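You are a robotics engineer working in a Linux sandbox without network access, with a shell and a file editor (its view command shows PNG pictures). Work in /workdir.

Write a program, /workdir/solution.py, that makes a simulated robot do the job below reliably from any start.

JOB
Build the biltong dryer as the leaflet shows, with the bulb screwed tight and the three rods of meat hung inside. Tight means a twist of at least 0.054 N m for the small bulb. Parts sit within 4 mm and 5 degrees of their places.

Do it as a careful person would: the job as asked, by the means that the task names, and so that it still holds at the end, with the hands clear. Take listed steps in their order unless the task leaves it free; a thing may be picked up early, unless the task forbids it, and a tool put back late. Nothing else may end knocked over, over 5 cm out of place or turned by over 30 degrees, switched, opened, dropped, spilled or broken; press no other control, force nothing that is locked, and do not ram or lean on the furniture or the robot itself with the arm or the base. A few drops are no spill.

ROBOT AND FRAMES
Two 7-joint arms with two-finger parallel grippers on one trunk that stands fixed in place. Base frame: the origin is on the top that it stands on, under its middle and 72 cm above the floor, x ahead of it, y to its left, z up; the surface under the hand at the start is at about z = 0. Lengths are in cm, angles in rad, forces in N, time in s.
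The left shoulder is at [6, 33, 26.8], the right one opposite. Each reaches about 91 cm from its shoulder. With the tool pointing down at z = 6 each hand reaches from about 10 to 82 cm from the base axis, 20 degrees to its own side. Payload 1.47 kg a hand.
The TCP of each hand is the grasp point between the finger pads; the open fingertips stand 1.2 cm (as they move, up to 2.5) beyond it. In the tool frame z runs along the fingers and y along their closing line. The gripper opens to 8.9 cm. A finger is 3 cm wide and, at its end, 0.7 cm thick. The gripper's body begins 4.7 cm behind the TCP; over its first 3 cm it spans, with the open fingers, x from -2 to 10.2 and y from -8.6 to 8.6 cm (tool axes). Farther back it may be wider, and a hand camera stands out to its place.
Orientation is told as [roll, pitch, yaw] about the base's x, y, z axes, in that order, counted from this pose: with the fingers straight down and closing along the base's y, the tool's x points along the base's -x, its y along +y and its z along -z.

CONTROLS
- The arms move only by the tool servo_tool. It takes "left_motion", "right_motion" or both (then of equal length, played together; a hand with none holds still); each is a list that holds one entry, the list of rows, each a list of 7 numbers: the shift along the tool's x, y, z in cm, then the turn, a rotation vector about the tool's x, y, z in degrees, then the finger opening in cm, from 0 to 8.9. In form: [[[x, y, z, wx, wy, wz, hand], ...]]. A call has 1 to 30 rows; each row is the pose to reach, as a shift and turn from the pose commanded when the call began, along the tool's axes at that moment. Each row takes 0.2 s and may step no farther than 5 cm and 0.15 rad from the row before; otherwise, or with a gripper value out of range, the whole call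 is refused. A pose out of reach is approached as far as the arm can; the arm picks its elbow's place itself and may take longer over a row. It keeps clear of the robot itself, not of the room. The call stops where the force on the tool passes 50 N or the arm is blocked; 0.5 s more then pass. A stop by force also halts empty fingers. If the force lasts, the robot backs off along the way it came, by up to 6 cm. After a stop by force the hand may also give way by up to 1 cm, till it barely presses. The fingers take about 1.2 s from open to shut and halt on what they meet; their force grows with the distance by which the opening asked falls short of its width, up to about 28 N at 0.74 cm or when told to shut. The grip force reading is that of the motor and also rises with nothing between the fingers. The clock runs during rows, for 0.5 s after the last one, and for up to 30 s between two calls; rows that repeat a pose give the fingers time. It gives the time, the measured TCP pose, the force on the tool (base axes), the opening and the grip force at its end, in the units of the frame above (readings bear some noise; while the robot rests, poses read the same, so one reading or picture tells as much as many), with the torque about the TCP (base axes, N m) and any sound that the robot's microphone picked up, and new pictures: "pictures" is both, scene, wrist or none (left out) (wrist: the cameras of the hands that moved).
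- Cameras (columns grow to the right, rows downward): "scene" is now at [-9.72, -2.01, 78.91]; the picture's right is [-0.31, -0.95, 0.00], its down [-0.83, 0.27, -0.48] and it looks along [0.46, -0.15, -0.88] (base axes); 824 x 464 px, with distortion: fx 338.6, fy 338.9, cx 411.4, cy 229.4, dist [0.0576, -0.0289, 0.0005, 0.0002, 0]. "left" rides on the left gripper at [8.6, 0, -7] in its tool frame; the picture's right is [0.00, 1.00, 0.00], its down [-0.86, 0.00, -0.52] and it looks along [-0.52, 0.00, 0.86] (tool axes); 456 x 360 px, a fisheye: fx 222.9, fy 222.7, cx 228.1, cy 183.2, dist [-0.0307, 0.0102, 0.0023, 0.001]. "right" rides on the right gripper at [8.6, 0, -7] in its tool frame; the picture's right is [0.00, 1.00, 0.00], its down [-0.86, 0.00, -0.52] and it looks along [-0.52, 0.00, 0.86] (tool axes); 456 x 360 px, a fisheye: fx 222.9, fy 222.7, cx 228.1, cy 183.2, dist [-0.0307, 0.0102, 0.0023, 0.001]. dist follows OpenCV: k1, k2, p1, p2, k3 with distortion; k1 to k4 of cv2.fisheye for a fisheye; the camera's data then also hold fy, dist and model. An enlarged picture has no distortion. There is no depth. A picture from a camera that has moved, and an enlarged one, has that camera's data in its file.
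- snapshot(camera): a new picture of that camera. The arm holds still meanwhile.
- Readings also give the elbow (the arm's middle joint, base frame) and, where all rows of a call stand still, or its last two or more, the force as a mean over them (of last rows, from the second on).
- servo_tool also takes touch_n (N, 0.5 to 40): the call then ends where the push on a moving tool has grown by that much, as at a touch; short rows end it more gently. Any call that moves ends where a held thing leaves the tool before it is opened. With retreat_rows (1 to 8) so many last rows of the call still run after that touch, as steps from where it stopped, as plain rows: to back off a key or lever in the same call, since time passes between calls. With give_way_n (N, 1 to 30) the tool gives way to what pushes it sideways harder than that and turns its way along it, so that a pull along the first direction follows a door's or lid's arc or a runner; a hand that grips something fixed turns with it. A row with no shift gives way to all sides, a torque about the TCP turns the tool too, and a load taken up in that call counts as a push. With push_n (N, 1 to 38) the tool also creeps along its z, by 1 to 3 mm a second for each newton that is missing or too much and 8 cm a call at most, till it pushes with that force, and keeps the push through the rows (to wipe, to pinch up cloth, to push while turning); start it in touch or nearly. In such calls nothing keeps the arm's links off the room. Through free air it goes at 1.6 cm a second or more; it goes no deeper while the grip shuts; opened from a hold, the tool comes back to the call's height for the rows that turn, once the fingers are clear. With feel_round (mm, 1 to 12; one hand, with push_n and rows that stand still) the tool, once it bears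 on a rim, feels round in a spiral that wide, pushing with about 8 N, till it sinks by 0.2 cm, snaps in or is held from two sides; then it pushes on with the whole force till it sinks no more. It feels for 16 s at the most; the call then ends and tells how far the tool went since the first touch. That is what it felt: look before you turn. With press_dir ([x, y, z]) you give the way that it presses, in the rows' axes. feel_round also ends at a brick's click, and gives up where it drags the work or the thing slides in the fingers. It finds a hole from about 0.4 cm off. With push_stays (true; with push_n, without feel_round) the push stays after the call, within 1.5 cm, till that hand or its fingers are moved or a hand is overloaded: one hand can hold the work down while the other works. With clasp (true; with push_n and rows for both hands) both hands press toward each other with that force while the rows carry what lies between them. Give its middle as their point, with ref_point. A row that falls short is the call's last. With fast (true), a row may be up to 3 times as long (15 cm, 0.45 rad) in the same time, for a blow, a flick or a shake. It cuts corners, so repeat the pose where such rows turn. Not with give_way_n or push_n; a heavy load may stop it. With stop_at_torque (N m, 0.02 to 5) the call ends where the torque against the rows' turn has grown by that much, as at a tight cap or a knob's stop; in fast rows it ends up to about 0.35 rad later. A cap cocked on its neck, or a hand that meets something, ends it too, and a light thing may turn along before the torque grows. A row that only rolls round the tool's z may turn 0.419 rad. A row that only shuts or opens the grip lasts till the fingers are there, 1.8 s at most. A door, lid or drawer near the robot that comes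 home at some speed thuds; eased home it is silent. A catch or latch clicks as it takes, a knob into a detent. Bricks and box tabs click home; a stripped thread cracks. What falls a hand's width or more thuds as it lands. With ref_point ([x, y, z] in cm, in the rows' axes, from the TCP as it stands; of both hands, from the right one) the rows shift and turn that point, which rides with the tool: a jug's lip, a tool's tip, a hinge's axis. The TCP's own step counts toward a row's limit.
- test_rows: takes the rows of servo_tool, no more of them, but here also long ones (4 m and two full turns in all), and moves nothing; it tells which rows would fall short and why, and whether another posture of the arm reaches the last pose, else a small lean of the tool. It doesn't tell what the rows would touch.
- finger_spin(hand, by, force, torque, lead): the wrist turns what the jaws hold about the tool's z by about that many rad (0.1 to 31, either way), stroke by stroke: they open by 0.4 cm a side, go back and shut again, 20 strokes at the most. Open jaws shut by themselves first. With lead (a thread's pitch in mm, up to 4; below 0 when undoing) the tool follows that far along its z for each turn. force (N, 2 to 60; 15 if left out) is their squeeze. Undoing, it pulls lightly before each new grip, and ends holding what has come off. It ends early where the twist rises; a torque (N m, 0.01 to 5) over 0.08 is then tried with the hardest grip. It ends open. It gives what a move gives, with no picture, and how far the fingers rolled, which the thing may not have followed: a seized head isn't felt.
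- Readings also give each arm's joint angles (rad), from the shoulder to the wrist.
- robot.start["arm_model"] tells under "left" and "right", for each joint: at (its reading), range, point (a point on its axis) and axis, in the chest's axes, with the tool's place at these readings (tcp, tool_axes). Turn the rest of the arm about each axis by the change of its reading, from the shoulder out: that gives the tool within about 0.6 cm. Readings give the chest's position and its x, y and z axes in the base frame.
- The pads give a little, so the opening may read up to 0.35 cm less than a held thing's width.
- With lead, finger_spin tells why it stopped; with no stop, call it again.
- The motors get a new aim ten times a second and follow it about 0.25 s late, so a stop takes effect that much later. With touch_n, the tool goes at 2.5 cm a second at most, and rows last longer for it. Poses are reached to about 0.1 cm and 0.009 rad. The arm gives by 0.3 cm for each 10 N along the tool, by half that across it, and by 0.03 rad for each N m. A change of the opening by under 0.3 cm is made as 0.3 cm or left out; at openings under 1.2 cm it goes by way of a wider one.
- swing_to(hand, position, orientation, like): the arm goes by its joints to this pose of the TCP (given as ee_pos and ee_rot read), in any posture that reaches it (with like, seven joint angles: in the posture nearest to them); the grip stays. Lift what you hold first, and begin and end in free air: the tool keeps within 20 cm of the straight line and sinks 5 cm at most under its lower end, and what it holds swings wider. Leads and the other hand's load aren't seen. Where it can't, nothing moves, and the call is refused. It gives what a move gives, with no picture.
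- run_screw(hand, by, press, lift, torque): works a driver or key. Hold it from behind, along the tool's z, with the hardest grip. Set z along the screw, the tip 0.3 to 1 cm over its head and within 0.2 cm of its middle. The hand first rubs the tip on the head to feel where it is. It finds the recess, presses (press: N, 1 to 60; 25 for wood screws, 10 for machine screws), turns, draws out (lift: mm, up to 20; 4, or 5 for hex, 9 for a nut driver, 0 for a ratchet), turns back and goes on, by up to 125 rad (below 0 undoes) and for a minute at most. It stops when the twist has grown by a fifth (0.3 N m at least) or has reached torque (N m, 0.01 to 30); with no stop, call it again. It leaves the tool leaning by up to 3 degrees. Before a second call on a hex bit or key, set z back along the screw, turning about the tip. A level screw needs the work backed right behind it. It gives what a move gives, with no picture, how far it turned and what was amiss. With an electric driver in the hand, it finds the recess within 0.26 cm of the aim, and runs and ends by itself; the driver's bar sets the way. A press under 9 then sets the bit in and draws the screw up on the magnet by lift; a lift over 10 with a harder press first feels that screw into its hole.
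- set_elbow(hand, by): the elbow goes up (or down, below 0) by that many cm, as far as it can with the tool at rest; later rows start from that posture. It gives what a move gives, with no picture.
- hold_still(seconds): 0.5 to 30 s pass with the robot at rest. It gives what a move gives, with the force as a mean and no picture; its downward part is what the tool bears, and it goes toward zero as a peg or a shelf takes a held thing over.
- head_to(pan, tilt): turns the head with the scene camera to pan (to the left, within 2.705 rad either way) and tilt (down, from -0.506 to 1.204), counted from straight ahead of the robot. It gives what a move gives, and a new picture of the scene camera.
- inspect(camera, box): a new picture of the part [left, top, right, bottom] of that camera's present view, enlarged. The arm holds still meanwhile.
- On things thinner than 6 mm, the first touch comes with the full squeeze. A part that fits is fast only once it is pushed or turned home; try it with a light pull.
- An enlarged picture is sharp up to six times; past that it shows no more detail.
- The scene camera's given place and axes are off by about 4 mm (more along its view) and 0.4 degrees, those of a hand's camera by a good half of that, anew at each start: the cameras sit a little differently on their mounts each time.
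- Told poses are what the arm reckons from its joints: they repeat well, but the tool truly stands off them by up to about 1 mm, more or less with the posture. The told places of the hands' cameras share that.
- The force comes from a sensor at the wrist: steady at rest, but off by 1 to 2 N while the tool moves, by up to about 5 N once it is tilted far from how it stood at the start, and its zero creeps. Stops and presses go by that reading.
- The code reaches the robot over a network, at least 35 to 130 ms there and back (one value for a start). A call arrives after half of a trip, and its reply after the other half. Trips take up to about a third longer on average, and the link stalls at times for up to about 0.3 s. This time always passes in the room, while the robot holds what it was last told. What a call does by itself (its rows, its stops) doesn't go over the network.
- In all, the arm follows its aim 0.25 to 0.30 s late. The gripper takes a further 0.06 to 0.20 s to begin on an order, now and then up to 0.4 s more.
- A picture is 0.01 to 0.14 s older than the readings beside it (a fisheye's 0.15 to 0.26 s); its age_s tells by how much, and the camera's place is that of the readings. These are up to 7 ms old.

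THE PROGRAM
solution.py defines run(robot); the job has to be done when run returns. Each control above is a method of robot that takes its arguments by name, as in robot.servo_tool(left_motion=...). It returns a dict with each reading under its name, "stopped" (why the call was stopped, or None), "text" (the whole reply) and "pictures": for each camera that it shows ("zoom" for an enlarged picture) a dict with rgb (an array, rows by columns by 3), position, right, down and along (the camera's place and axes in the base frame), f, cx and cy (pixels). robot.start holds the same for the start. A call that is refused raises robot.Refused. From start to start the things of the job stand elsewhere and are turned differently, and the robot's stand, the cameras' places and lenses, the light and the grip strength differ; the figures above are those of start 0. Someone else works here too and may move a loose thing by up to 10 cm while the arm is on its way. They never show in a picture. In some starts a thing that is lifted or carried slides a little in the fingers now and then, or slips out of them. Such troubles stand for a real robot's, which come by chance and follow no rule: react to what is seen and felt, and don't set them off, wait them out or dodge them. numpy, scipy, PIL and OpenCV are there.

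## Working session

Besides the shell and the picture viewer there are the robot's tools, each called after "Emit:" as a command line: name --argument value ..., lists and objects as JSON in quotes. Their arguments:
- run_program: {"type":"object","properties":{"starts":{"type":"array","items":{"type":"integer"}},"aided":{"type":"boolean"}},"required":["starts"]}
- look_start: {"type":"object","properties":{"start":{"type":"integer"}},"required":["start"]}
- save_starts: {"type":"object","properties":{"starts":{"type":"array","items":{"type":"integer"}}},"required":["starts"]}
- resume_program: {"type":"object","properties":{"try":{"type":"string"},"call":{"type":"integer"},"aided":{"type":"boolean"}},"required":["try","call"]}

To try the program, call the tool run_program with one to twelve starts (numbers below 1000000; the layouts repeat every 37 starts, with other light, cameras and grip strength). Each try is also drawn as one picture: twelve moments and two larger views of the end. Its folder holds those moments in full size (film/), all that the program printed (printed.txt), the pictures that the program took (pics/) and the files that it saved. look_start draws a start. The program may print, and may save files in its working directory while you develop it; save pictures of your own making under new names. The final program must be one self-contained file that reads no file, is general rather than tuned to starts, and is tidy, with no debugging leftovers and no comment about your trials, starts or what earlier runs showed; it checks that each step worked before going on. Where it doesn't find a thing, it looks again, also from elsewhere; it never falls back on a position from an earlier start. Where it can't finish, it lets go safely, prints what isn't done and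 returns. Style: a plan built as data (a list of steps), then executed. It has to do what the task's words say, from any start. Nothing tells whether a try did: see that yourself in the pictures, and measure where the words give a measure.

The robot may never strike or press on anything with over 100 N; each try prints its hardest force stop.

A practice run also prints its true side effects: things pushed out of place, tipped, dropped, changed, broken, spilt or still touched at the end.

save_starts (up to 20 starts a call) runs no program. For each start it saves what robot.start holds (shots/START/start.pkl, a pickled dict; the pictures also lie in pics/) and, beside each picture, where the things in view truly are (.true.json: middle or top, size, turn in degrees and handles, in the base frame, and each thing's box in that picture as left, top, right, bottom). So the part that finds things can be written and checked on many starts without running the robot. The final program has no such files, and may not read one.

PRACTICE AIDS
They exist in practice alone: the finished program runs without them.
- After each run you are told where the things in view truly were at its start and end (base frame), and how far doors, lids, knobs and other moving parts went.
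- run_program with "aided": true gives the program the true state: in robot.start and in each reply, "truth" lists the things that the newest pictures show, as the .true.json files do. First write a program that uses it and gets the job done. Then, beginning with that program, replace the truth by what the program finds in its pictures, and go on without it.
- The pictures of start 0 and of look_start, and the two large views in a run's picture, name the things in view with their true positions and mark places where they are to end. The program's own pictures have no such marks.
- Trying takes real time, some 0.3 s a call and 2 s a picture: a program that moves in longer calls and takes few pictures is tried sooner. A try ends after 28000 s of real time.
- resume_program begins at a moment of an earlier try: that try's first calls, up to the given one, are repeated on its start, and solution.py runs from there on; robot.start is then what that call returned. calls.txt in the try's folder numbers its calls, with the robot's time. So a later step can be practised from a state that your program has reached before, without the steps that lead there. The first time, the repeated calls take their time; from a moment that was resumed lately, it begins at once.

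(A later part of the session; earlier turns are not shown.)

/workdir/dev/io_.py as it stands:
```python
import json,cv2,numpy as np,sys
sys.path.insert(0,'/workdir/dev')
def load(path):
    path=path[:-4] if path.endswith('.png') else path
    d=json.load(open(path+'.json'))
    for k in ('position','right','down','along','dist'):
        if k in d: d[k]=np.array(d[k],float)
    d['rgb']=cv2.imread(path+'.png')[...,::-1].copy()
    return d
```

```bash
cd /workdir && ls runs/018_start6 runs/018_start6/film | head -120 | tr '\n' ' '; cat dev/t7.py dev/t9.py dev/eng.py; cat tab.txt | head -60
```

```text
runs/018_start6: calls.txt film film.png log.txt pics printed.txt shot_001.pkl shot_002.pkl shot_003.pkl shot_004.pkl shot_005.pkl shot_006.pkl shot_007.pkl shot_008.pkl shot_009.pkl shot_010.pkl shot_011.pkl shot_012.pkl shot_013.pkl shot_014.pkl shot_015.pkl shot_016.pkl shot_017.pkl shot_018.pkl shot_019.pkl shot_020.pkl shot_021.pkl shot_022.pkl shot_023.pkl shot_024.pkl shot_025.pkl shot_026.pkl shot_027.pkl shot_028.pkl shot_029.pkl shot_030.pkl shot_031.pkl shot_032.pkl shot_033.pkl shot_034.pkl shot_035.pkl shot_036.pkl shot_037.pkl shot_038.pkl shot_039.pkl shot_040.pkl shot_041.pkl shot_042.pkl shot_043.pkl shot_044.pkl shot_045.pkl shot_046.pkl shot_047.pkl shot_048.pkl shot_049.pkl shot_050.pkl shot_051.pkl shot_052.pkl shot_053.pkl shot_054.pkl shot_055.pkl shot_056.pkl shot_057.pkl shot_058.pkl shot_059.pkl shot_060.pkl shot_061.pkl shot_062.pkl shot_063.pkl shot_064.pkl shot_065.pkl shot_066.pkl shot_067.pkl shot_068.pkl shot_069.pkl shot_070.pkl shot_071.pkl shot_072.pkl shot_073.pkl shot_074.pkl shot_075.pkl shot_076.pkl shot_077.pkl solution.py state_00.pkl state_01.pkl state_02.pkl state_03.pkl  runs/018_start6/film: 00_0s.png 01_16s.png 02_41s.png 03_58s.png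 04_101s.png 05_123s.png 06_223s.png 07_266s.png 08_307s.png 09_345s.png 10_398s.png 11_455s.png exec(open('/workdir/dev/eng.py').read())
S=shots(sys.argv[1]); 
sel=[int(a) for a in sys.argv[2:]] or range(1,len(S)+1)
ims=[]
for k in sel:
    s=S[k-1]; im=s['data']['rgb'][...,::-1].copy()
    im=cv2.resize(im,None,fx=456/im.shape[1],fy=456/im.shape[1],interpolation=cv2.INTER_AREA)
    cv2.putText(im,'%d %s %s'%(k,s['camera'],s['tag']),(4,14),0,.45,(0,255,255)); ims.append(im)
sheet(ims,4)
exec(open('/workdir/dev/eng.py').read())
S=shots(sys.argv[1]); sel=[int(a) for a in sys.argv[3:]]
ims=[]
for k in sel:
    s=S[k-1]; im=s['data']['rgb'][...,::-1].copy()
    im=cv2.resize(im,None,fx=600/im.shape[1],fy=600/im.shape[1],interpolation=cv2.INTER_CUBIC)
    cv2.putText(im,'%d %s %s'%(k,s['camera'],s['tag']),(4,14),0,.45,(0,255,255)); ims.append(im)
sheet(ims,int(sys.argv[2]))
import sys,glob,json
sys.path.insert(0,'/workdir/dev')
from io_ import load
for f in sorted(glob.glob('/workdir/src/*.py')): exec(compile(open(f).read(),f,'exec'))
np.set_printoptions(precision=3,suppress=True,linewidth=160)
def overlay(bodies,pic,sc=2,scenery=()):
    im=cv2.resize(pic.rgb.astype(np.uint8)[...,::-1],None,fx=sc,fy=sc,interpolation=cv2.INTER_CUBIC)
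    for t in traces(bodies,[pic],scenery):
        o,s,_=t.match(0.)
        for p,sp,oo,ss,n in zip(t.pixels,t.span,o,s,t.noise):
            col=(0,255,0) if abs(oo)<1.6*n and ss>.35 else (0,0,255)
            a,b=[tuple(int(v) for v in (((p+k*sp)+.5)*sc-.5)*16) for k in(-.25,.25)]
            cv2.line(im,a,b,col,1,cv2.LINE_AA,4)
    return im
def outline(im,pic,placed,sc,col=(0,255,255)):
    for pose,s in placed:
        P=apply(pose,s.facets.reshape(-1,3))
        if (apply(inverse(pic.pose),P)[:,2]<.5).any(): continue
        px=((pic.project(P)+.5)*sc-.5)
        cv2.polylines(im,[cv2.convexHull(np.clip(px,-5000,5000).astype(np.int32))],True,col,1,cv2.LINE_AA)
    return im
def sheet(ims,cols,out='/workdir/pics/a.png'):
    h=max(i.shape[0] for i in ims);w=max(i.shape[1] for i in ims);rows=(len(ims)+cols-1)//cols
    M=np.zeros((rows*h,cols*w,3),np.uint8)
    for k,i in enumerate(ims): M[k//cols*h:k//cols*h+i.shape[0],k%cols*w:k%cols*w+i.shape[1]]=i
    cv2.imwrite(out,M)
import pickle
def shots(run):
    out=[]
    for f in sorted(glob.glob(f'/workdir/runs/{run}/shot_*.pkl')): out.append(pickle.load(open(f,'rb')))
    return out
def screens_of(s): return [(a,Solid(b)) for a,b in s['screens']] if 'screens' in s else [(p,so) for p,w in s['hands'].values() for so in gripper_solids(round(float(np.clip(w,0,OPEN)),1))]
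def pic_of(s,mount=None,slack=None): return Picture(s['data'],mount or Estimate(s['mount']),slack,screens_of(s))
def rectify(p,frame,z,hx,hy,res=20,grid=2):
    xs=np.arange(hx,-hx,-1/res);ys=np.arange(hy,-hy,-1/res)
    G=np.stack(np.broadcast_arrays(xs[:,None],ys[None,:],z),-1)
    px=p.project(apply(frame,G)).astype(np.float32)
    im=cv2.remap(p.rgb.astype(np.uint8)[...,::-1].copy(),px,None,cv2.INTER_CUBIC)
    for x in np.arange(-int(hx/grid)*grid,hx,grid):
        r=int((hx-x)*res);cv2.line(im,(0,r),(8,r),(0,255,255),1);cv2.putText(im,'%g'%x,(9,r+4),0,.35,(0,255,255))
        for y in np.arange(-int(hy/grid)*grid,hy,grid): cv2.circle(im,(int((hy-y)*res),r),1,(0,255,255),-1)
    for y in np.arange(-int(hy/grid)*grid,hy,grid):
        c=int((hy-y)*res);cv2.putText(im,'%g'%y,(c-8,10),0,.35,(0,255,255))
    return im
def truth(start):
    T={}
    for c in('scene','left','right'):
        for t in json.load(open(f'/workdir/shots/{start%37}/pics/000_{c}.true.json'))['things']: T[t['name'],tuple(t['centre'])]=t
    return list(T.values())
def true_poses(start,name):
    return [shift(t['centre'][0],t['centre'][1],t['centre'][2]-t['size'][2]/2)@turn(z=math.radians(t['yaw']+(180 if 'board' in name else 90))) for t in sorted(truth(start),key=lambda t:t['centre']) if name in t['name']]
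def where(p): return '(%.2f %.2f %.2f y%.1f t%.1f)' % (*p[:3, 3], math.degrees(heading(p)), math.degrees(tilt(p)))
biltong dryer leaflet
   0 [53.3, -14.1, 13.3] [42.0, 19.3, 26.5] -89.0 0 [0.0, 26.5] 
   1 [55.7, -14.8, 13.3] [42.0, 19.3, 26.5] -87.0 0 [0.0, 26.5] 
   2 [48.5, -8.5, 13.3] [42.0, 19.3, 26.5] -90.0 0 [0.0, 26.5] 
   3 [54.0, -15.0, 13.3] [42.0, 19.3, 26.5] -87.0 0 [0.0, 26.5] 
   4 [54.5, -14.7, 13.3] [42.0, 19.3, 26.5] -90.0 0 [0.0, 26.5] 
   5 [53.5, -8.5, 13.3] [42.0, 19.3, 26.5] -90.0 0 [0.0, 26.5] 
   6 [47.6, -18.5, 13.3] [42.0, 19.3, 26.5] -90.0 0 [0.0, 26.5] 
   7 [47.8, -13.7, 13.3] [42.0, 19.3, 26.5] -91.0 0 [0.0, 26.5] 
   8 [52.9, -13.0, 13.3] [42.0, 19.3, 26.5] -88.0 0 [0.0, 26.5] 
   9 [56.0, 1.3, 13.3] [42.0, 19.3, 26.5] -87.0 0 [0.0, 26.5] 
   10 [53.5, -13.5, 13.3] [42.0, 19.3, 26.5] -90.0 0 [0.0, 26.5] 
   11 [53.5, -13.5, 13.3] [42.0, 19.3, 26.5] -90.0 0 [0.0, 26.5] 
   12 [49.9, -8.4, 13.3] [42.0, 19.3, 26.5] -89.0 0 [0.0, 26.5] 
   13 [55.9, -12.3, 13.3] [42.0, 19.3, 26.5] -88.0 0 [0.0, 26.5] 
   14 [53.5, 6.5, 13.3] [42.0, 19.3, 26.5] -90.0 0 [0.0, 26.5] 
   15 [54.9, -4.3, 13.3] [42.0, 19.3, 26.5] -90.0 0 [0.0, 26.5] 
   16 [55.4, -9.4, 13.3] [42.0, 19.3, 26.5] -91.0 0 [0.0, 26.5] 
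   17 [48.5, 1.5, 13.3] [42.0, 19.3, 26.5] -90.0 0 [0.0, 26.5] 
   18 [51.4, 10.4, 13.3] [42.0, 19.3, 26.5] -98.0 0 [0.0, 26.5] 
   19 [54.1, -13.3, 13.3] [42.0, 19.3, 26.5] -91.0 0 [0.0, 26.5] 
   20 [53.8, -3.4, 13.3] [42.0, 19.3, 26.5] -90.0 0 [0.0, 26.5] 
   21 [54.4, -14.4, 13.3] [42.0, 19.3, 26.5] -91.0 0 [0.0, 26.5] 
   22 [53.5, -13.5, 13.3] [42.0, 19.3, 26.5] -90.0 0 [0.0, 26.5] 
   23 [53.6, -3.8, 13.3] [42.0, 19.3, 26.5] -88.0 0 [0.0, 26.5] 
   24 [54.6, -3.7, 13.3] [42.0, 19.3, 26.5] -90.0 0 [0.0, 26.5] 
   25 [53.5, -3.5, 13.3] [42.0, 19.3, 26.5] -90.0 0 [0.0, 26.5] 
   26 [48.2, -8.6, 13.3] [42.0, 19.3, 26.5] -90.0 0 [0.0, 26.5] 
   27 [54.8, -3.0, 13.3] [42.0, 19.3, 26.5] -89.0 0 [0.0, 26.5] 
   28 [54.9, -14.3, 13.3] [42.0, 19.3, 26.5] -95.0 0 [0.0, 26.5] 
   29 [53.1, -13.7, 13.3] [42.0, 19.3, 26.5] -89.0 0 [0.0, 26.5] 
   30 [53.9, -3.4, 13.3] [42.0, 19.3, 26.5] -89.0 0 [0.0, 26.5] 
   31 [53.5, -13.5, 13.3] [42.0, 19.3, 26.5] -90.0 0 [0.0, 26.5] 
   32 [53.5, -13.5, 13.3] [42.0, 19.3, 26.5] -90.0 0 [0.0, 26.5] 
   33 [48.5, -8.5, 13.3] [42.0, 19.3, 26.5] -90.0 0 [0.0, 26.5] 
   34 [53.5, -8.5, 13.3] [42.0, 19.3, 26.5] -90.0 0 [0.0, 26.5] 
   35 [50.2, -19.0, 13.3] [42.0, 19.3, 26.5] -87.0 0 [0.0, 26.5] 
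   36 [53.5, 6.5, 13.3] [42.0, 19.3, 26.5] -90.0 0 [0.0, 26.5] 
bulb guard
   0 [14.9, 19.5, 3.3] [5.1, 5.1, 6.6] 173.0 0 [0.0, 6.6] 
   1 [61.7, 23.4, 3.3] [5.1, 5.1, 6.6] -132.0 0 [0.0, 6.6] 
   2 [56.9, 26.6, 3.3] [5.1, 5.1, 6.6] 130.0 0 [0.0, 6.6] 
   3 [11.3, 20.9, 3.3] [5.1, 5.1, 6.6] -50.0 0 [0.0, 6.6] 
   4 [61.0, 15.8, 3.3] [5.1, 5.1, 6.6] -131.0 0 [0.0, 6.6] 
   5 [33.3, 17.0, 4.0] [5.1, 5.1, 6.6] -90.0 0 [0.7, 7.3] 
   6 [28.3, 7.0, 4.0] [5.1, 5.1, 6.6] -90.0 0 [0.7, 7.3] 
   7 [22.1, 15.4, 4.0] [5.1, 5.1, 6.6] -73.0 0 [0.7, 7.3] 
   8 [33.2, 14.0, 4.0] [5.1, 5.1, 6.6] -93.0 0 [0.7, 7.3] 
   9 [34.1, 28.4, 4.0] [5.1, 5.1, 6.6] -90.0 0 [0.7, 7.3] 
   10 [38.0, 5.7, 3.3] [5.1, 5.1, 6.6] -14.0 0 [0.0, 6.6] 
   11 [32.6, 4.6, 3.3] [5.1, 5.1, 6.6] 174.0 0 [0.0, 6.6] 
   12 [28.7, 17.5, 4.0] [5.1, 5.1, 6.6] -91.0 0 [0.7, 7.3] 
   13 [32.9, 5.8, 3.3] [5.1, 5.1, 6.6] 10.0 0 [0.0, 6.6] 
   14 [34.2, 32.9, 4.0] [5.1, 5.1, 6.6] -90.0 0 [0.7, 7.3] 
   15 [36.4, 16.4, 3.6] [5.1, 5.1, 6.6] 87.0 8 [0.0, 7.3] 
   16 [33.3, 37.1, 4.0] [5.1, 5.1, 6.6] -91.0 0 [0.7, 7.3] 
   17 [57.9, 33.4, 3.3] [5.1, 5.1, 6.6] -127.0 0 [0.0, 6.6] 
   18 [30.9, 30.8, 3.3] [5.1, 5.1, 6.6] 111.0 0 [0.0, 6.6] 
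   19 [33.3, 13.1, 4.0] [5.1, 5.1, 6.6] -91.0 0 [0.7, 7.3] 
   20 [61.2, 29.1, 3.3] [5.1, 5.1, 6.6] -50.0 0 [0.0, 6.6] 
```

```bash
cd /workdir && cat runs/018_start6/log.txt | cut -c1-220 | tail -70
```

```text
   spin the twist at the wrist rose to the torque asked for 0.017 -0.23
   examine bulb 0.75 (26.18 -18.52 3.13 y-15.1 t0.0) -> (26.17 -18.43 3.06 y-15.1 t0.3) 24
   placed [-0.035  0.088 -0.067  0.006 -0.002 -0.   ]
== step 1 set the guard over the bulb calls 68 cpu 48
  take left (28.30 7.00 6.48 y15.3 t15.4) put (26.18 -18.52 8.43 y-0.1 t14.9)
   examine guard 0.85 0.83 0.83 (28.39 6.74 0.49 y0.0 t2.6) -> (28.28 6.93 0.60 y0.0 t0.3) 25
   examine guard 0.90 (28.28 6.93 0.60 y0.0 t0.3) -> (28.32 6.93 0.55 y0.0 t0.2) 27
   gripped 241.8 [28.32, 6.93, 6.54] F [0.2, -1.0, -0.2] T [0.13, 0.0, 0.04] w 5.08  
   sight base 0.88 (26.13 -18.41 0.00 y0.0 t0.0) held 0.74 [-0.055 -0.002 -0.034 -0.002 -0.002  0.   ] ['0.82', '0.70', '0.63'] [] 28
   sight base 0.88 (26.16 -18.46 0.04 y0.0 t0.1) held 0.74 [-0.001 -0.015  0.076  0.004  0.003 -0.001] ['0.78', '0.86', '0.61'] [] 31
   over mouth 253.1 [26.1, -18.44, 9.63] F [-0.1, -1.1, -1.1] T [0.16, -0.02, 0.05] w 5.08  
     err [-0.019 -0.009 -0.064 -0.002  0.001  0.003]
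   lowered to -0.19
   examine guard 0.84 (26.16 -18.46 2.44 y-15.1 t0.1) -> (26.13 -18.44 2.31 y-15.1 t0.1) 36
   placed [-0.038  0.005 -0.127  0.002 -0.     0.   ]
== step 2 set the left dish in its pocket calls 94 cpu 54
  take left (24.29 24.34 4.36 y-1.4 t1.3) put (26.16 -8.95 5.12 y-180.0 t0.1)
   examine dish 0.70 0.67 0.83 (24.40 27.12 0.32 y-1.4 t1.3) -> (24.46 26.71 0.82 y-1.1 t0.2) 37
   examine dish 0.89 (24.46 26.71 0.82 y-1.1 t0.2) -> (24.46 26.71 0.80 y-1.1 t0.0) 39
   gripped 273.2 [24.44, 23.99, 4.91] F [-0.3, -0.1, 0.3] T [0.07, 0.05, 0.03] w 0.32  
   stop 278.4 [29.25, 1.27, 13.74] F [-0.1, -0.1, -0.3] T [0.02, 0.01, 0.0] w 0.0 e held thing left the tool; the commanded pose is now the measured one 
set the left dish in its pocket: the dish slipped from the fingers
  take left (24.40 24.01 4.90 y-1.1 t0.0) put (26.16 -8.95 5.12 y-180.0 t0.1)
   examine dish 0.15 0.09 0.14 (24.46 26.71 0.80 y-1.1 t0.0) -> (25.40 27.77 1.01 y-0.0 t1.9) 40
   visit not free
   visit not free
   cand dish 0.46 0.52 (27.13 3.93 0.78 y113.6 t6.4)
   cand dish 0.15 0.48 (13.42 72.27 0.37 y88.2 t4.2)
   cand dish 0.15 0.50 (-2.62 56.06 -0.62 y88.4 t2.2)
set the left dish in its pocket: the dish was not where it had been
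  take left (29.15 -0.45 4.37 y23.6 t6.4) put (30.56 -11.65 5.13 y90.0 t0.1)
   examine dish 0.71 0.58 0.61 (27.13 3.93 0.78 y113.6 t6.4) -> (27.26 3.94 0.55 y112.6 t6.3) 69
   examine dish 0.65 (27.26 3.94 0.55 y112.6 t6.3) -> (27.26 3.89 0.68 y113.3 t7.9) 71
   gripped 424.1 [29.24, -0.63, 4.14] F [-0.7, -0.4, 0.5] T [0.05, -0.09, -0.01] w 0.27  
   sight base 0.85 (26.15 -18.46 0.03 y-0.0 t0.2) held 0.61 [ 0.109 -0.01   0.181  0.01  -0.042  0.006] ['0.69', '0.60', '0.47'] [] 72
   over mouth 430.9 [30.57, -11.52, 7.2] F [0.0, 0.0, -0.3] T [0.03, -0.04, -0.01] w 0.27  
     err [-0.007 -0.019 -0.017 -0.002  0.001 -0.   ]
   stop 434.6 [30.57, -11.48, 5.01] F [0.6, 0.5, 0.7] T [0.09, 0.09, -0.07] w 0.32 ommanded pose now lies on the row's line, as far along as the tool got 
   lowered to -0.26
   examine dish 0.74 (26.15 -11.65 1.01 y180.0 t0.2) -> (26.22 -11.77 1.03 y-180.0 t0.1) 77
   placed [-0.066  0.12   0.017 -0.     0.001  0.001]
== step 3 set the right dish in its pocket calls 207 cpu 67
   option refused False False (3.53 14.56 4.01 y-19.9 t15.0)
   option refused True False (3.53 14.56 4.01 y160.1 t15.0)
   option refused True False (3.53 14.56 4.01 y160.1 t15.0)
   option refused False False (2.50 19.62 4.04 y70.0 t15.1)
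   no reach: ['row 26, 27, 28, 29, 30 (row 26: the arm would meet the other arm; short by 3.0 cm and 0.0 rad; another posture of the arm reaches the last pose)']
   option refused True True (3.53 14.56 4.01 y-20.0 t0.2)
   no reach: ['row 26, 27, 28, 29, 30 (row 26: the arm would meet the other arm; short by 3.0 cm and 0.0 rad; another posture of the arm reaches the last pose)']
   option refused True True (3.53 14.56 4.01 y160.0 t0.2)
   no reach: ['row 4, 5, 6, 7, 8, 9, 10, 11, 12, 13, 14, 15, 16, 17, 18, 19, 20, 21, 22, 23, 24, 25, 26, 27, 28, 29, 30 (row 4: the arm is stretched; short by 2.1 
   option refused True True (7.57 17.78 4.02 y-110.0 t0.2)
   no reach: ['row 15, 16, 17, 18, 19, 20, 21, 22, 23, 24, 25, 26, 27, 28, 29, 30 (row 15: joint 1 at its end (1 is at the shoulder); short by 1.2 cm and 0.07 rad;
   option refused True True (2.50 19.62 4.04 y70.0 t0.2)
   no reach: ['row 26, 27, 28, 29, 30 (row 26: the arm would meet the other arm; short by 3.5 cm and 0.0 rad; another posture of the arm reaches the last pose)']
   option refused True True (3.53 14.56 4.01 y-19.9 t15.0)
   no reach: ['row 26, 27, 28, 29, 30 (row 26: the arm would meet the other arm; short by 3.5 cm and 0.0 rad; another posture of the arm reaches the last pose)']
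   option refused True True (3.53 14.56 4.01 y160.1 t15.0)
   option refused True False (3.53 14.56 4.01 y-20.0 t14.8)
   option refused True False (3.53 14.56 4.01 y160.0 t14.8)
   option refused True False (3.53 14.56 4.01 y160.0 t14.8)
   option refused True False (3.53 14.56 4.01 y-20.0 t14.8)
   option refused True False (6.54 22.83 4.05 y160.1 t15.0)
   option refused True False (6.54 22.83 4.05 y-19.9 t15.0)
   no reach: ['row 4, 5, 6, 7, 8, 9, 10, 11, 12, 13, 14, 15, 16, 17, 18, 19, 20, 21, 22, 23, 24, 25, 26, 27, 28, 29, 30 (row 4: the arm is stretched; short by 1.4 
   option refused True True (6.54 22.83 4.05 y160.1 t15.0)
   no reach: ['row 4, 5, 6, 7, 8, 9, 10, 11, 12, 13, 14, 15, 16, 17, 18, 19, 20, 21, 22, 23, 24, 25, 26, 27, 28, 29, 30 (row 4: the arm is stretched; short by 1.4 
   option refused True True (6.54 22.83 4.05 y-19.9 t15.0)
   option refused False False (2.50 19.62 4.04 y70.0 t15.1)
GIVE UP 3 neither hand can take the dish to its place
```

View /workdir/runs/018_start6/film/11_455s.png

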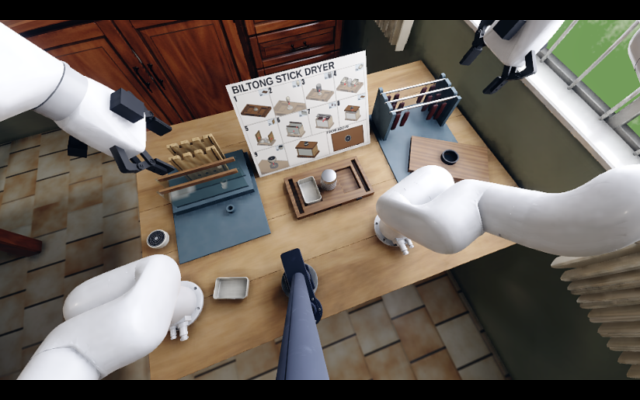

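```bash
cd /workdir && python3 dev/t7.py 018_start6 2 3 4 5 6 7 8 9 10 11 12 13
```

```text
(no output)
```

View /workdir/pics/a.png

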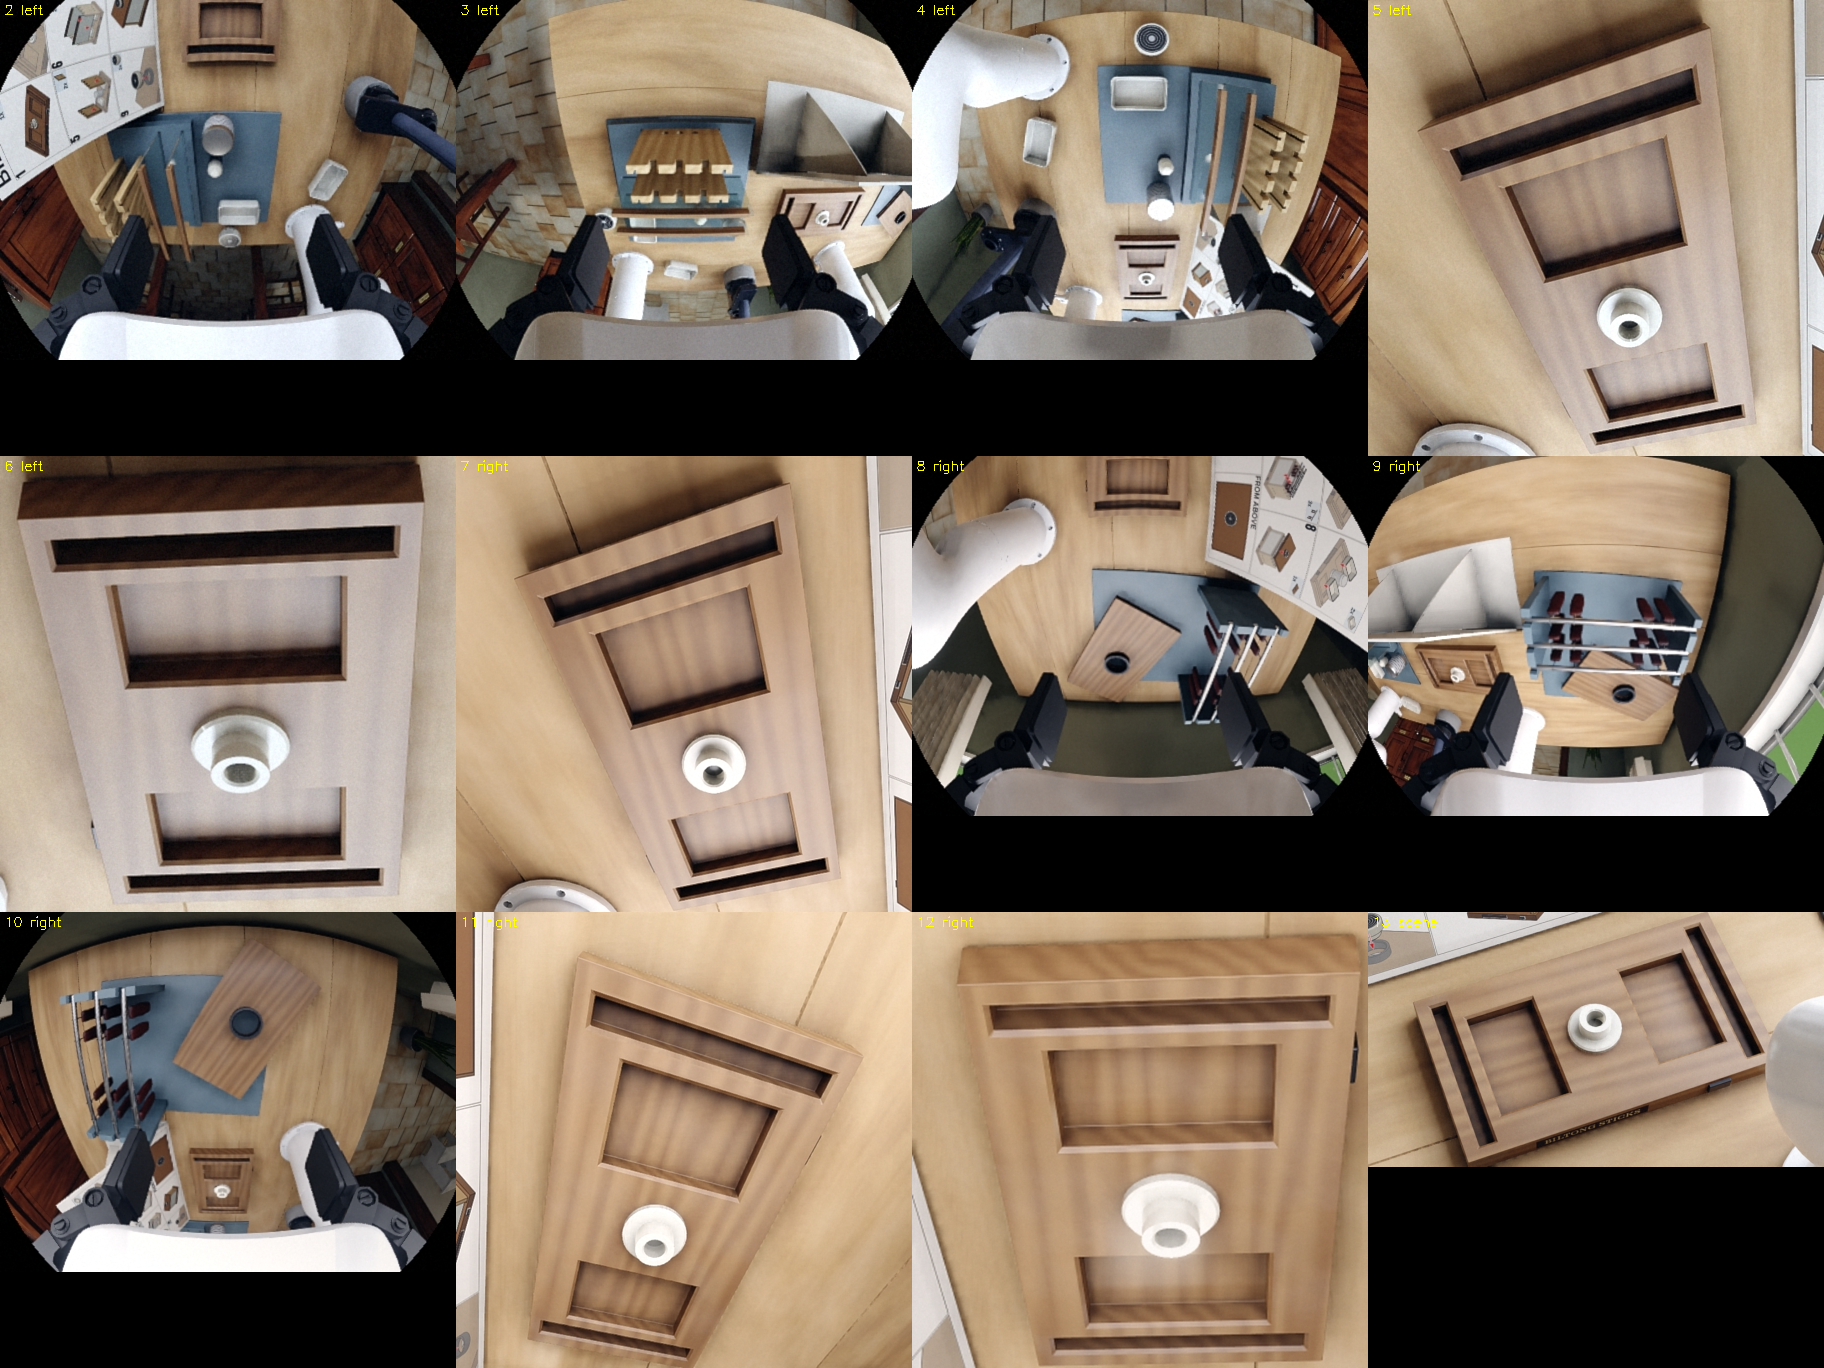

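```bash
cd /workdir && for r in 018_start1 018_start2 018_start3 018_start6; do echo $r; ls -l --time-style=full-iso runs/$r/ | awk '{print $7,$9}' | egrep 'shot_001|state_00|state_05|state_13|film.png|log.txt|printed' ; cat runs/$r/printed.txt | head; done; ls -l --time-style=full-iso runs/018_start1/pics | awk '{print $7,$9}' | sed -n '2p;10p;100p;$p'; tail -5 runs/018_start1/calls.txt | cut -c1-200; du -sh runs; df -h /workdir | tail -1
```

```text
018_start1
00:00:00.000000000 film.png
13:53:31.167169532 log.txt
13:35:58.690211270 printed.txt
13:36:00.662107061 shot_001.pkl
13:38:27.950100446 state_00.pkl
13:44:15.807463537 state_05.pkl
13:53:31.167169532 state_13.pkl
018_start2
00:00:00.000000000 film.png
13:51:34.930065104 log.txt
13:49:20.842071126 printed.txt
13:36:05.182106858 shot_001.pkl
13:38:39.212460262 state_00.pkl
13:44:25.045309936 state_05.pkl
13:51:34.930065104 state_13.pkl
hang the near rod in its notches: the rod was not where it had been
018_start3
00:00:00.000000000 film.png
13:42:17.706090128 log.txt
13:42:17.706090128 printed.txt
13:36:03.626106928 shot_001.pkl
13:38:36.013675183 state_00.pkl
set the guard over the bulb: the guard was not where it had been
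GIVE UP 1 neither hand can take the guard to its place
018_start6
00:00:00.000000000 film.png
13:45:58.682080204 log.txt
13:45:58.682080204 printed.txt
13:36:05.530106842 shot_001.pkl
13:38:33.514801989 state_00.pkl
set the left dish in its pocket: the dish slipped from the fingers
set the left dish in its pocket: the dish was not where it had been
GIVE UP 3 neither hand can take the dish to its place
00:00:00.000000000 000_left.json
00:00:00.000000000 009_zoom.json
00:00:00.000000000 141_zoom.json
00:00:00.000000000 406_zoom.png
369 642.2 s servo_tool
370 643.4 s servo_tool
371 643.5 s inspect
372 643.6 s inspect
373 643.7 s inspect
960M	runs
/dev/vda        252G  2.5G   79G   4% /
```

```bash
cd /workdir && cat runs/018_start2/log.txt | cut -c1-200 | grep -v cand | head -150
```

```text
calib (26.15 -8.47 0.03 y0.1 t0.1) [('0.84', 0.05), ('0.78', 0.04), ('0.83', 0.02), ('0.73', 0.07), ('0.81', 0.03), ('0.91', 0.04), ('0.97', 0.0)]
  base (26.15 -8.47 0.03 y0.1 t0.1)
  rack (33.45 28.04 0.02 y0.1 t0.0)
  bulb (29.06 24.04 0.82 y0.1 t0.0)
  pane (34.45 28.05 0.72 y0.1 t0.0)
  pane (38.65 28.05 0.73 y0.1 t0.0)
  end board (43.05 28.06 0.73 y0.1 t0.0)
  end board (47.65 28.06 0.73 y0.1 t0.0)
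  rod stand (32.44 -47.12 0.09 y-7.7 t0.1)
  rod (37.40 -47.79 3.68 y-7.7 t0.1)
  rod (41.56 -48.36 3.68 y-7.7 t0.1)
  rod (45.72 -48.92 3.68 y-7.7 t0.1)
  leaflet (48.54 -8.42 -0.04 y0.0 t0.1)
  lid (24.43 -45.99 0.68 y172.0 t0.3)
  fan (4.32 21.58 0.46 y-0.0 t0.6)
  dish (25.59 48.20 0.22 y164.5 t4.0)
  dish (22.25 25.78 0.79 y73.2 t2.0)
  guard (57.18 26.84 -0.25 y-0.0 t3.3)
== step 0 screw in the bulb calls 42 cpu 48
  take left (29.05 24.04 6.27 y15.1 t0.0) put (26.15 -8.48 8.58 y0.1 t0.1)
   examine rack 0.70 (33.45 28.04 0.02 y0.1 t0.0) -> (33.54 28.03 0.01 y-0.0 t0.1) 17
   examine bulb 0.63 (29.13 24.03 0.81 y-0.0 t0.1) -> (29.17 24.03 0.84 y-0.0 t0.1) 16
   examine bulb 0.80 (29.17 24.03 0.84 y-0.0 t0.1) -> (29.14 24.03 0.90 y-0.0 t0.1) 19
   gripped 113.2 [29.17, 24.04, 6.35] F [0.4, 0.2, 0.5] T [0.01, 0.04, -0.01] w 2.55  
   sight base 0.86 (26.19 -8.43 0.04 y0.1 t0.0) held 0.54 [ 0.018  0.015  0.178 -0.003  0.017 -0.   ] ['0.83', '0.57', '0.60'] [] 20
   over mouth 118.7 [26.2, -8.45, 10.54] F [0.1, 0.2, -0.2] T [-0.03, 0.02, 0.0] w 2.55  
     err [ 0.007 -0.003  0.025 -0.002  0.001 -0.002]
   stop 120.6 [26.23, -8.41, 9.47] F [0.5, -0.5, 0.3] T [0.04, -0.01, 0.01] w 2.55 ommanded pose now lies on the row's line, as far along as the tool got 
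   lowered to 0.71
   spin None 17.104 0.17
   spin the twist at the wrist rose to the torque asked for 1.449 0.05
   spin the twist at the wrist rose to the torque asked for 0.017 0.03
   examine bulb 0.75 (26.19 -8.43 3.14 y-15.1 t0.0) -> (26.60 -8.09 3.16 y-15.1 t0.0) 25
   placed [ 0.311  0.432  0.023 -0.    -0.001 -0.   ]
== step 1 set the guard over the bulb calls 70 cpu 51
  take left (56.87 26.68 5.74 y150.0 t3.3) put (26.19 -8.43 8.44 y90.1 t0.0)
   examine guard 0.86 0.86 0.55 (57.18 26.84 -0.25 y-0.0 t3.3) -> (56.93 26.68 0.01 y-0.0 t0.1) 26
   examine guard 0.87 (56.93 26.68 0.01 y-0.0 t0.1) -> (56.92 26.66 0.02 y-0.0 t0.1) 28
   gripped 244.7 [56.88, 26.72, 5.98] F [0.3, 0.1, -0.2] T [-0.02, 0.03, 0.01] w 5.12  
   sight base 0.85 (26.57 -8.03 0.04 y-0.9 t0.0) held 0.78 [ 0.135  0.015  0.007 -0.001  0.007 -0.   ] ['0.86', '0.67', '0.73'] [] 29
   sight base 0.91 (26.58 -8.02 0.06 y-0.9 t0.0) held 0.75 [ 0.001 -0.025  0.007 -0.001  0.003 -0.   ] ['0.86', '0.67', '0.61'] [] 32
   over mouth 257.6 [26.57, -7.83, 9.52] F [0.1, 0.4, -0.9] T [-0.05, 0.01, 0.01] w 5.12  
     err [-0.059 -0.004  0.053  0.004  0.001  0.   ]
   stop 259.8 [26.61, -7.93, 8.38] F [0.2, 0.3, 0.4] T [-0.08, 0.07, 0.0] w 5.12 ommanded pose now lies on the row's line, as far along as the tool got 
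   lowered to -0.09
   examine guard 0.78 (26.58 -8.02 2.46 y-59.8 t0.0) -> (26.62 -7.97 2.42 y-59.8 t0.3) 37
   placed [-0.027  0.064 -0.038  0.002  0.005  0.   ]
== step 2 set the left dish in its pocket calls 97 cpu 56
  take left (30.06 46.87 4.02 y-105.5 t4.0) put (22.28 -1.16 5.16 y89.1 t0.0)
   examine dish 0.69 0.88 0.56 (25.59 48.20 0.22 y164.5 t4.0) -> (25.61 48.03 0.09 y161.9 t0.1) 38
   examine dish 0.80 (25.61 48.03 0.09 y161.9 t0.1) -> (25.44 47.93 -0.10 y162.5 t2.1) 40
   gripped 279.0 [29.59, 46.73, 4.07] F [0.0, -0.2, 0.9] T [-0.02, 0.19, 0.02] w 0.33  
   sight base 0.82 (26.60 -8.04 0.06 y-0.9 t0.1) held 0.54 [-0.131  0.006  0.125 -0.013  0.007  0.007] ['0.62', '0.46', '0.00'] [] 41
   over mouth 289.1 [22.36, -1.29, 7.21] F [0.1, 0.0, -0.6] T [-0.01, 0.03, 0.0] w 0.28  
     err [-0.011 -0.059 -0.027 -0.004  0.002  0.006]
   stop 291.9 [22.28, -1.27, 5.06] F [-0.2, 0.3, 0.9] T [0.0, -0.04, 0.0] w 0.33 ommanded pose now lies on the row's line, as far along as the tool got 
   lowered to -0.19
   examine dish 0.75 (26.70 -1.24 1.06 y-0.9 t0.1) -> (26.60 -1.31 1.11 y-0.7 t0.1) 46
   placed [-0.102 -0.076  0.046  0.002 -0.     0.004]
== step 3 set the right dish in its pocket calls 119 cpu 59
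  take left (24.70 24.96 4.96 y-106.8 t2.0) put (26.45 -17.53 5.17 y179.1 t0.1)
   examine dish 0.89 0.66 0.80 (22.25 25.78 0.79 y73.2 t2.0) -> (22.21 25.54 0.78 y74.3 t0.1) 47
   examine dish 0.88 (22.21 25.54 0.78 y74.3 t0.1) -> (22.21 25.54 0.78 y74.3 t0.2) 49
   gripped 310.4 [24.88, 24.82, 4.89] F [0.3, -0.2, 0.4] T [-0.01, 0.11, 0.0] w 0.33  
   sight base 0.76 (26.56 -8.02 0.04 y-0.9 t0.1) held 0.55 [-0.078 -0.009  0.134 -0.003  0.011 -0.004] ['0.38', '0.56', '0.75'] [] 50
   over mouth 317.9 [26.47, -17.53, 7.12] F [0.4, 0.2, -0.4] T [-0.06, 0.05, -0.01] w 0.28  
     err [-0.023  0.002  0.063 -0.002 -0.     0.004]
   stop 320.6 [26.49, -17.58, 5.17] F [0.4, 0.0, 0.7] T [0.01, 0.0, -0.01] w 0.33 ommanded pose now lies on the row's line, as far along as the tool got 
   lowered to -0.11
   examine dish 0.83 (26.46 -14.82 1.05 y-0.9 t0.1) -> (26.47 -14.89 1.13 y-1.2 t0.4) 55
   placed [ 0.012 -0.074  0.084  0.007  0.002 -0.005]
== step 4 stand the left end board in its slot calls 140 cpu 61
  take left (43.12 28.03 15.32 y90.0 t0.1) put (26.73 3.50 15.64 y179.1 t0.1)
   examine rack 0.77 (33.54 28.03 0.01 y-0.0 t0.1) -> (33.53 28.07 0.02 y-0.0 t0.1) 57
   examine end board 0.87 (43.13 28.07 0.73 y-0.0 t0.1) -> (43.04 28.02 0.86 y0.2 t0.1) 56
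   examine end board 0.85 (43.04 28.02 0.86 y0.2 t0.1) -> (43.08 28.10 0.83 y0.2 t0.2) 59
   gripped 338.3 [43.11, 28.02, 15.43] F [0.5, -0.2, 0.2] T [0.04, 0.09, 0.01] w 1.2  
   sight base 0.68 (26.56 -7.98 0.02 y-0.9 t0.1) held 0.82 [ 0.017 -0.021  0.026  0.004 -0.001 -0.004] ['0.97', '0.81', '0.86'] [] 60
   over mouth 346.4 [26.7, 3.52, 17.52] F [0.3, 0.1, -1.1] T [0.0, 0.05, 0.0] w 1.2  
     err [-0.005 -0.011  0.019  0.004 -0.002 -0.002]
   stop 349.0 [26.69, 3.46, 15.74] F [0.5, -0.9, -1.2] T [-0.08, 0.0, 0.04] w 1.2 ommanded pose now lies on the row's line, as far along as the tool got 
   lowered to 0.10
   examine end board 0.92 (26.74 3.52 1.01 y89.1 t0.1) -> (26.72 3.51 1.13 y89.1 t0.1) 65
   placed [-0.015  0.02   0.113  0.002 -0.001 -0.   ]
== step 5 stand the right end board in its slot calls 162 cpu 64
  take left (47.72 28.08 15.33 y-90.0 t0.1) put (26.35 -19.49 15.62 y179.1 t0.1)
   examine rack 0.72 (33.53 28.07 0.02 y-0.0 t0.1) -> (33.43 27.96 -0.01 y-0.1 t0.2) 67
   examine end board 0.86 (47.63 27.95 0.70 y-0.1 t0.2) -> (47.64 27.93 0.75 y-0.0 t0.2) 66
   examine end board 0.91 (47.64 27.93 0.75 y-0.0 t0.2) -> (47.63 27.91 0.76 y-0.0 t0.2) 69
   gripped 366.2 [47.7, 27.97, 15.38] F [0.5, 0.3, 0.5] T [0.03, 0.08, 0.01] w 1.2  
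   sight base 0.78 (26.56 -8.04 0.01 y-0.9 t0.2) held 0.89 [ 0.028 -0.034  0.013  0.001  0.002 -0.001] ['0.89', '0.80', '0.97'] [] 70
   over mouth 375.0 [26.32, -19.61, 17.57] F [0.4, 0.2, -1.4] T [-0.04, 0.05, 0.0] w 1.2  
     err [ 0.011  0.061 -0.018  0.003  0.004  0.001]
   stop 377.7 [26.36, -19.63, 15.67] F [0.4, 0.2, -0.2] T [-0.08, 0.01, 0.01] w 1.2 ommanded pose now lies on the row's line, as far along as the tool got 
   lowered to 0.02
   examine end board 0.92 (26.38 -19.55 1.04 y-90.9 t0.2) -> (26.43 -19.59 1.15 y-90.9 t0.0) 75
   placed [ 0.044  0.057  0.113 -0.003  0.002  0.001]
== step 6 slide the far pane down its grooves calls 184 cpu 67
  take left (34.41 28.00 14.49 y89.9 t0.2) put (32.06 -8.12 16.21 y89.3 t0.0)
   examine rack 0.75 (33.43 27.96 -0.01 y-0.1 t0.2) -> (33.53 28.07 -0.04 y0.1 t0.1) 77
   examine pane 0.81 (34.53 28.07 0.66 y0.1 t0.1) -> (34.55 28.05 0.58 y0.0 t0.4) 76
   examine pane 0.81 (34.55 28.05 0.58 y0.0 t0.4) -> (34.55 28.04 0.62 y0.0 t0.4) 79
   gripped 394.7 [34.48, 27.89, 14.36] F [0.4, -0.2, -0.1] T [0.05, 0.07, -0.01] w 0.8  
   sight base 0.74 (26.61 -8.11 0.02 y-0.9 t0.2) held 0.68 [ 0.392 -0.017 -0.12  -0.005  0.006  0.   ] ['0.84', '0.51', '0.78'] ['(26.72 3.44 1.10 y88.9 t0.0)', '(26.48 -19.68 1.10 y-90.8 t0.2)'] 80
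   over mouth 402.2 [32.07, -7.82, 29.92] F [0.3, 0.2, -1.6] T [-0.03, 0.05, 0.0] w 0.8  
     err [ 0.028  0.011  0.078  0.    -0.001  0.003]
   stop 403.9 [32.07, -7.8, 29.3] F [0.1, 0.4, -1.6] T [-0.06, 0.0, -0.01] w 0.8 ommanded pose now lies on the row's line, as far along as the tool got 
   lowered to 13.20
   sight base 0.75 (26.59 -8.09 0.02 y-0.9 t0.1) held 0.75 [-0.501  0.024 -0.02  -0.004 -0.016 -0.002] ['0.80', '0.56', '0.95'] ['(26.69 3.44 1.13 y88.9 t0.0)', '(26.46 -19.66 1.10 y-90.8 t0.2)'] 83
   over mouth 407.2 [32.09, -8.29, 29.95] F [0.2, 0.4, -1.0] T [-0.06, 0.02, 0.0] w 0.8  
     err [ 0.013 -0.018  0.037 -0.004 -0.002 -0.008]
   stop 420.2 [32.04, -8.34, 16.05] F [0.1, -0.2, 0.1] T [-0.25, 0.06, -0.08] w 0.8 ommanded pose now lies on the row's line, as far along as the tool got 
   lowered to -0.04
   examine pane 0.83 (32.07 -8.17 2.42 y-0.6 t0.0) -> (32.01 -8.18 2.36 y-0.6 t0.5) 88
   placed [-0.05  -0.007 -0.062 -0.003  0.008 -0.001]
== step 7 slide the near pane down its grooves calls 213 cpu 71
  take left (38.73 28.11 14.46 y90.1 t0.1) put (21.07 -7.99 16.22 y89.4 t0.0)
   examine rack 0.70 (33.53 28.07 -0.04 y0.1 t0.1) -> (33.48 28.04 -0.04 y0.0 t0.2) 90
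   examine pane 0.80 (38.68 28.05 0.65 y0.0 t0.2) -> (38.65 27.99 0.63 y0.1 t0.1) 89
   examine pane 0.75 (38.65 27.99 0.63 y0.1 t0.1) -> (38.66 28.04 0.66 y-0.0 t0.1) 92
   gripped 436.3 [38.69, 27.98, 14.42] F [0.3, 0.5, 0.1] T [-0.07, 0.03, -0.03] w 0.8  
   sight base 0.73 (26.60 -8.04 0.01 y-0.9 t0.1) held 0.76 [ 0.039 -0.008 -0.12  -0.011 -0.004 -0.003] ['0.75', '0.52', '0.97'] ['(26.68 3.50 1.13 y89.0 t0.2)', '(26.47 -19.59 1.12 y-90.9 t0.1)'] 93
   over mouth 443.6 [21.12, -7.92, 29.98] F [0.2, 0.0, -0.8] T [0.01, 0.02, 0.0] w 0.8  
     err [-0.003 -0.052  0.007  0.003 -0.001 -0.002]
   stop 456.5 [21.03, -7.97, 16.13] F [0.1, 0.7, 0.7] T [-0.11, 0.03, -0.05] w 0.8 ommanded pose now lies on the row's line, as far along as the tool got 
   lowered to 0.04
   examine pane 0.88 (21.07 -7.96 2.41 y-0.6 t0.0) -> (21.02 -7.78 2.42 y-0.6 t0.6) 98
   placed [-0.055  0.179  0.014  0.001  0.011  0.   ]
== step 8 hang the middle rod in its notches calls 236 cpu 73
  take right (37.40 -47.78 15.08 y-97.7 t0.1) put (26.57 -8.05 16.61 y-90.6 t0.0)
   examine rod stand 0.64 (32.44 -47.12 0.09 y-7.7 t0.1) -> (32.46 -47.15 0.11 y-7.5 t0.0) 100
   examine rod 0.64 (37.42 -47.80 3.71 y-7.5 t0.0) -> (37.42 -47.87 3.86 y-8.0 t0.8) 99
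   examine rod 0.69 (37.42 -47.87 3.86 y-8.0 t0.8) -> (37.43 -47.94 3.88 y-8.1 t1.3) 102
   gripped 486.0 [37.48, -47.69, 15.3] F [0.1, -0.4, 0.0] T [0.09, 0.01, 0.02] w 0.8  
   sight base 0.68 (26.60 -8.05 -0.02 y-0.9 t0.1) held 0.70 [-0.165  0.031  0.191 -0.003  0.023  0.001] ['0.74', '0.57', '0.92'] ['(26.72 3.46 1.04 y89.0 t0.1)', '(26.49 -19.61 1.04 y-90.9 t0.0)'] 103
   sight base 0.74 (26.58 -8.06 -0.00 y-0.9 t0.1) held 0.68 [-0.013  0.011  0.056 -0.001  0.     0.001] ['0.73', '0.51', '0.84'] ['(26.73 3.48 1.06 y89.3 t0.0)', '(26.49 -19.64 1.04 y-90.8 t0.1)'] 106
   over mouth 500.4 [26.62, -7.89, 18.73] F [-0.1, -0.1, -1.1] T [0.0, 0.0, 0.01] w 0.8  
     err [-0.007  0.052  0.008 -0.002 -0.005 -0.003]
   stop 503.1 [26.61, -7.91, 16.89] F [-0.2, -0.2, -0.1] T [0.04, 0.0, -0.01] w 0.8 ommanded pose now lies on the row's line, as far along as the tool got 
   lowered to 0.05
   examine rod 0.69 (26.61 -8.07 5.20 y-0.7 t0.0) -> (26.66 -8.03 5.23 y-0.7 t0.2) 111
   placed [ 0.055  0.035  0.038 -0.003 -0.    -0.   ]
== step 9 hang the far rod in its notches calls 267 cpu 78
  take right (41.14 -48.29 15.05 y-97.5 t14.3) put (29.36 -8.10 16.54 y-90.7 t14.3)
   examine rod stand 0.63 (32.46 -47.15 0.11 y-7.5 t0.0) -> (32.39 -47.16 0.12 y-7.5 t0.0) 113
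   examine rod 0.52 (41.51 -48.35 3.71 y-7.5 t0.0) -> (41.60 -48.31 3.76 y-7.6 t0.4) 112
   examine rod 0.53 (41.60 -48.31 3.76 y-7.6 t0.4) -> (41.62 -48.32 3.76 y-7.8 t0.3) 115
   gripped 519.4 [41.2, -48.19, 15.18] F [-0.6, -0.1, -0.1] T [-0.02, -0.07, -0.01] w 0.8  
   sight base 0.69 (26.55 -8.07 -0.02 y-0.9 t0.1) held 0.73 [-0.107  0.009  0.192 -0.001  0.014 -0.002] ['0.64', '0.68', '0.92'] ['(26.69 3.34 1.01 y89.4 t0.3)', '(26.43 -19.81 1.03 y-91.2 t0.7)'] 116
   sight base 0.68 (26.55 -8.05 -0.00 y-0.9 t0.1) held 0.70 [-0.038  0.03   0.127 -0.004  0.005  0.   ] ['0.69', '0.75', '0.79'] ['(26.67 3.31 1.04 y89.1 t0.6)', '(26.47 -19.72 1.02 y-91.3 t0.3)'] 119
```

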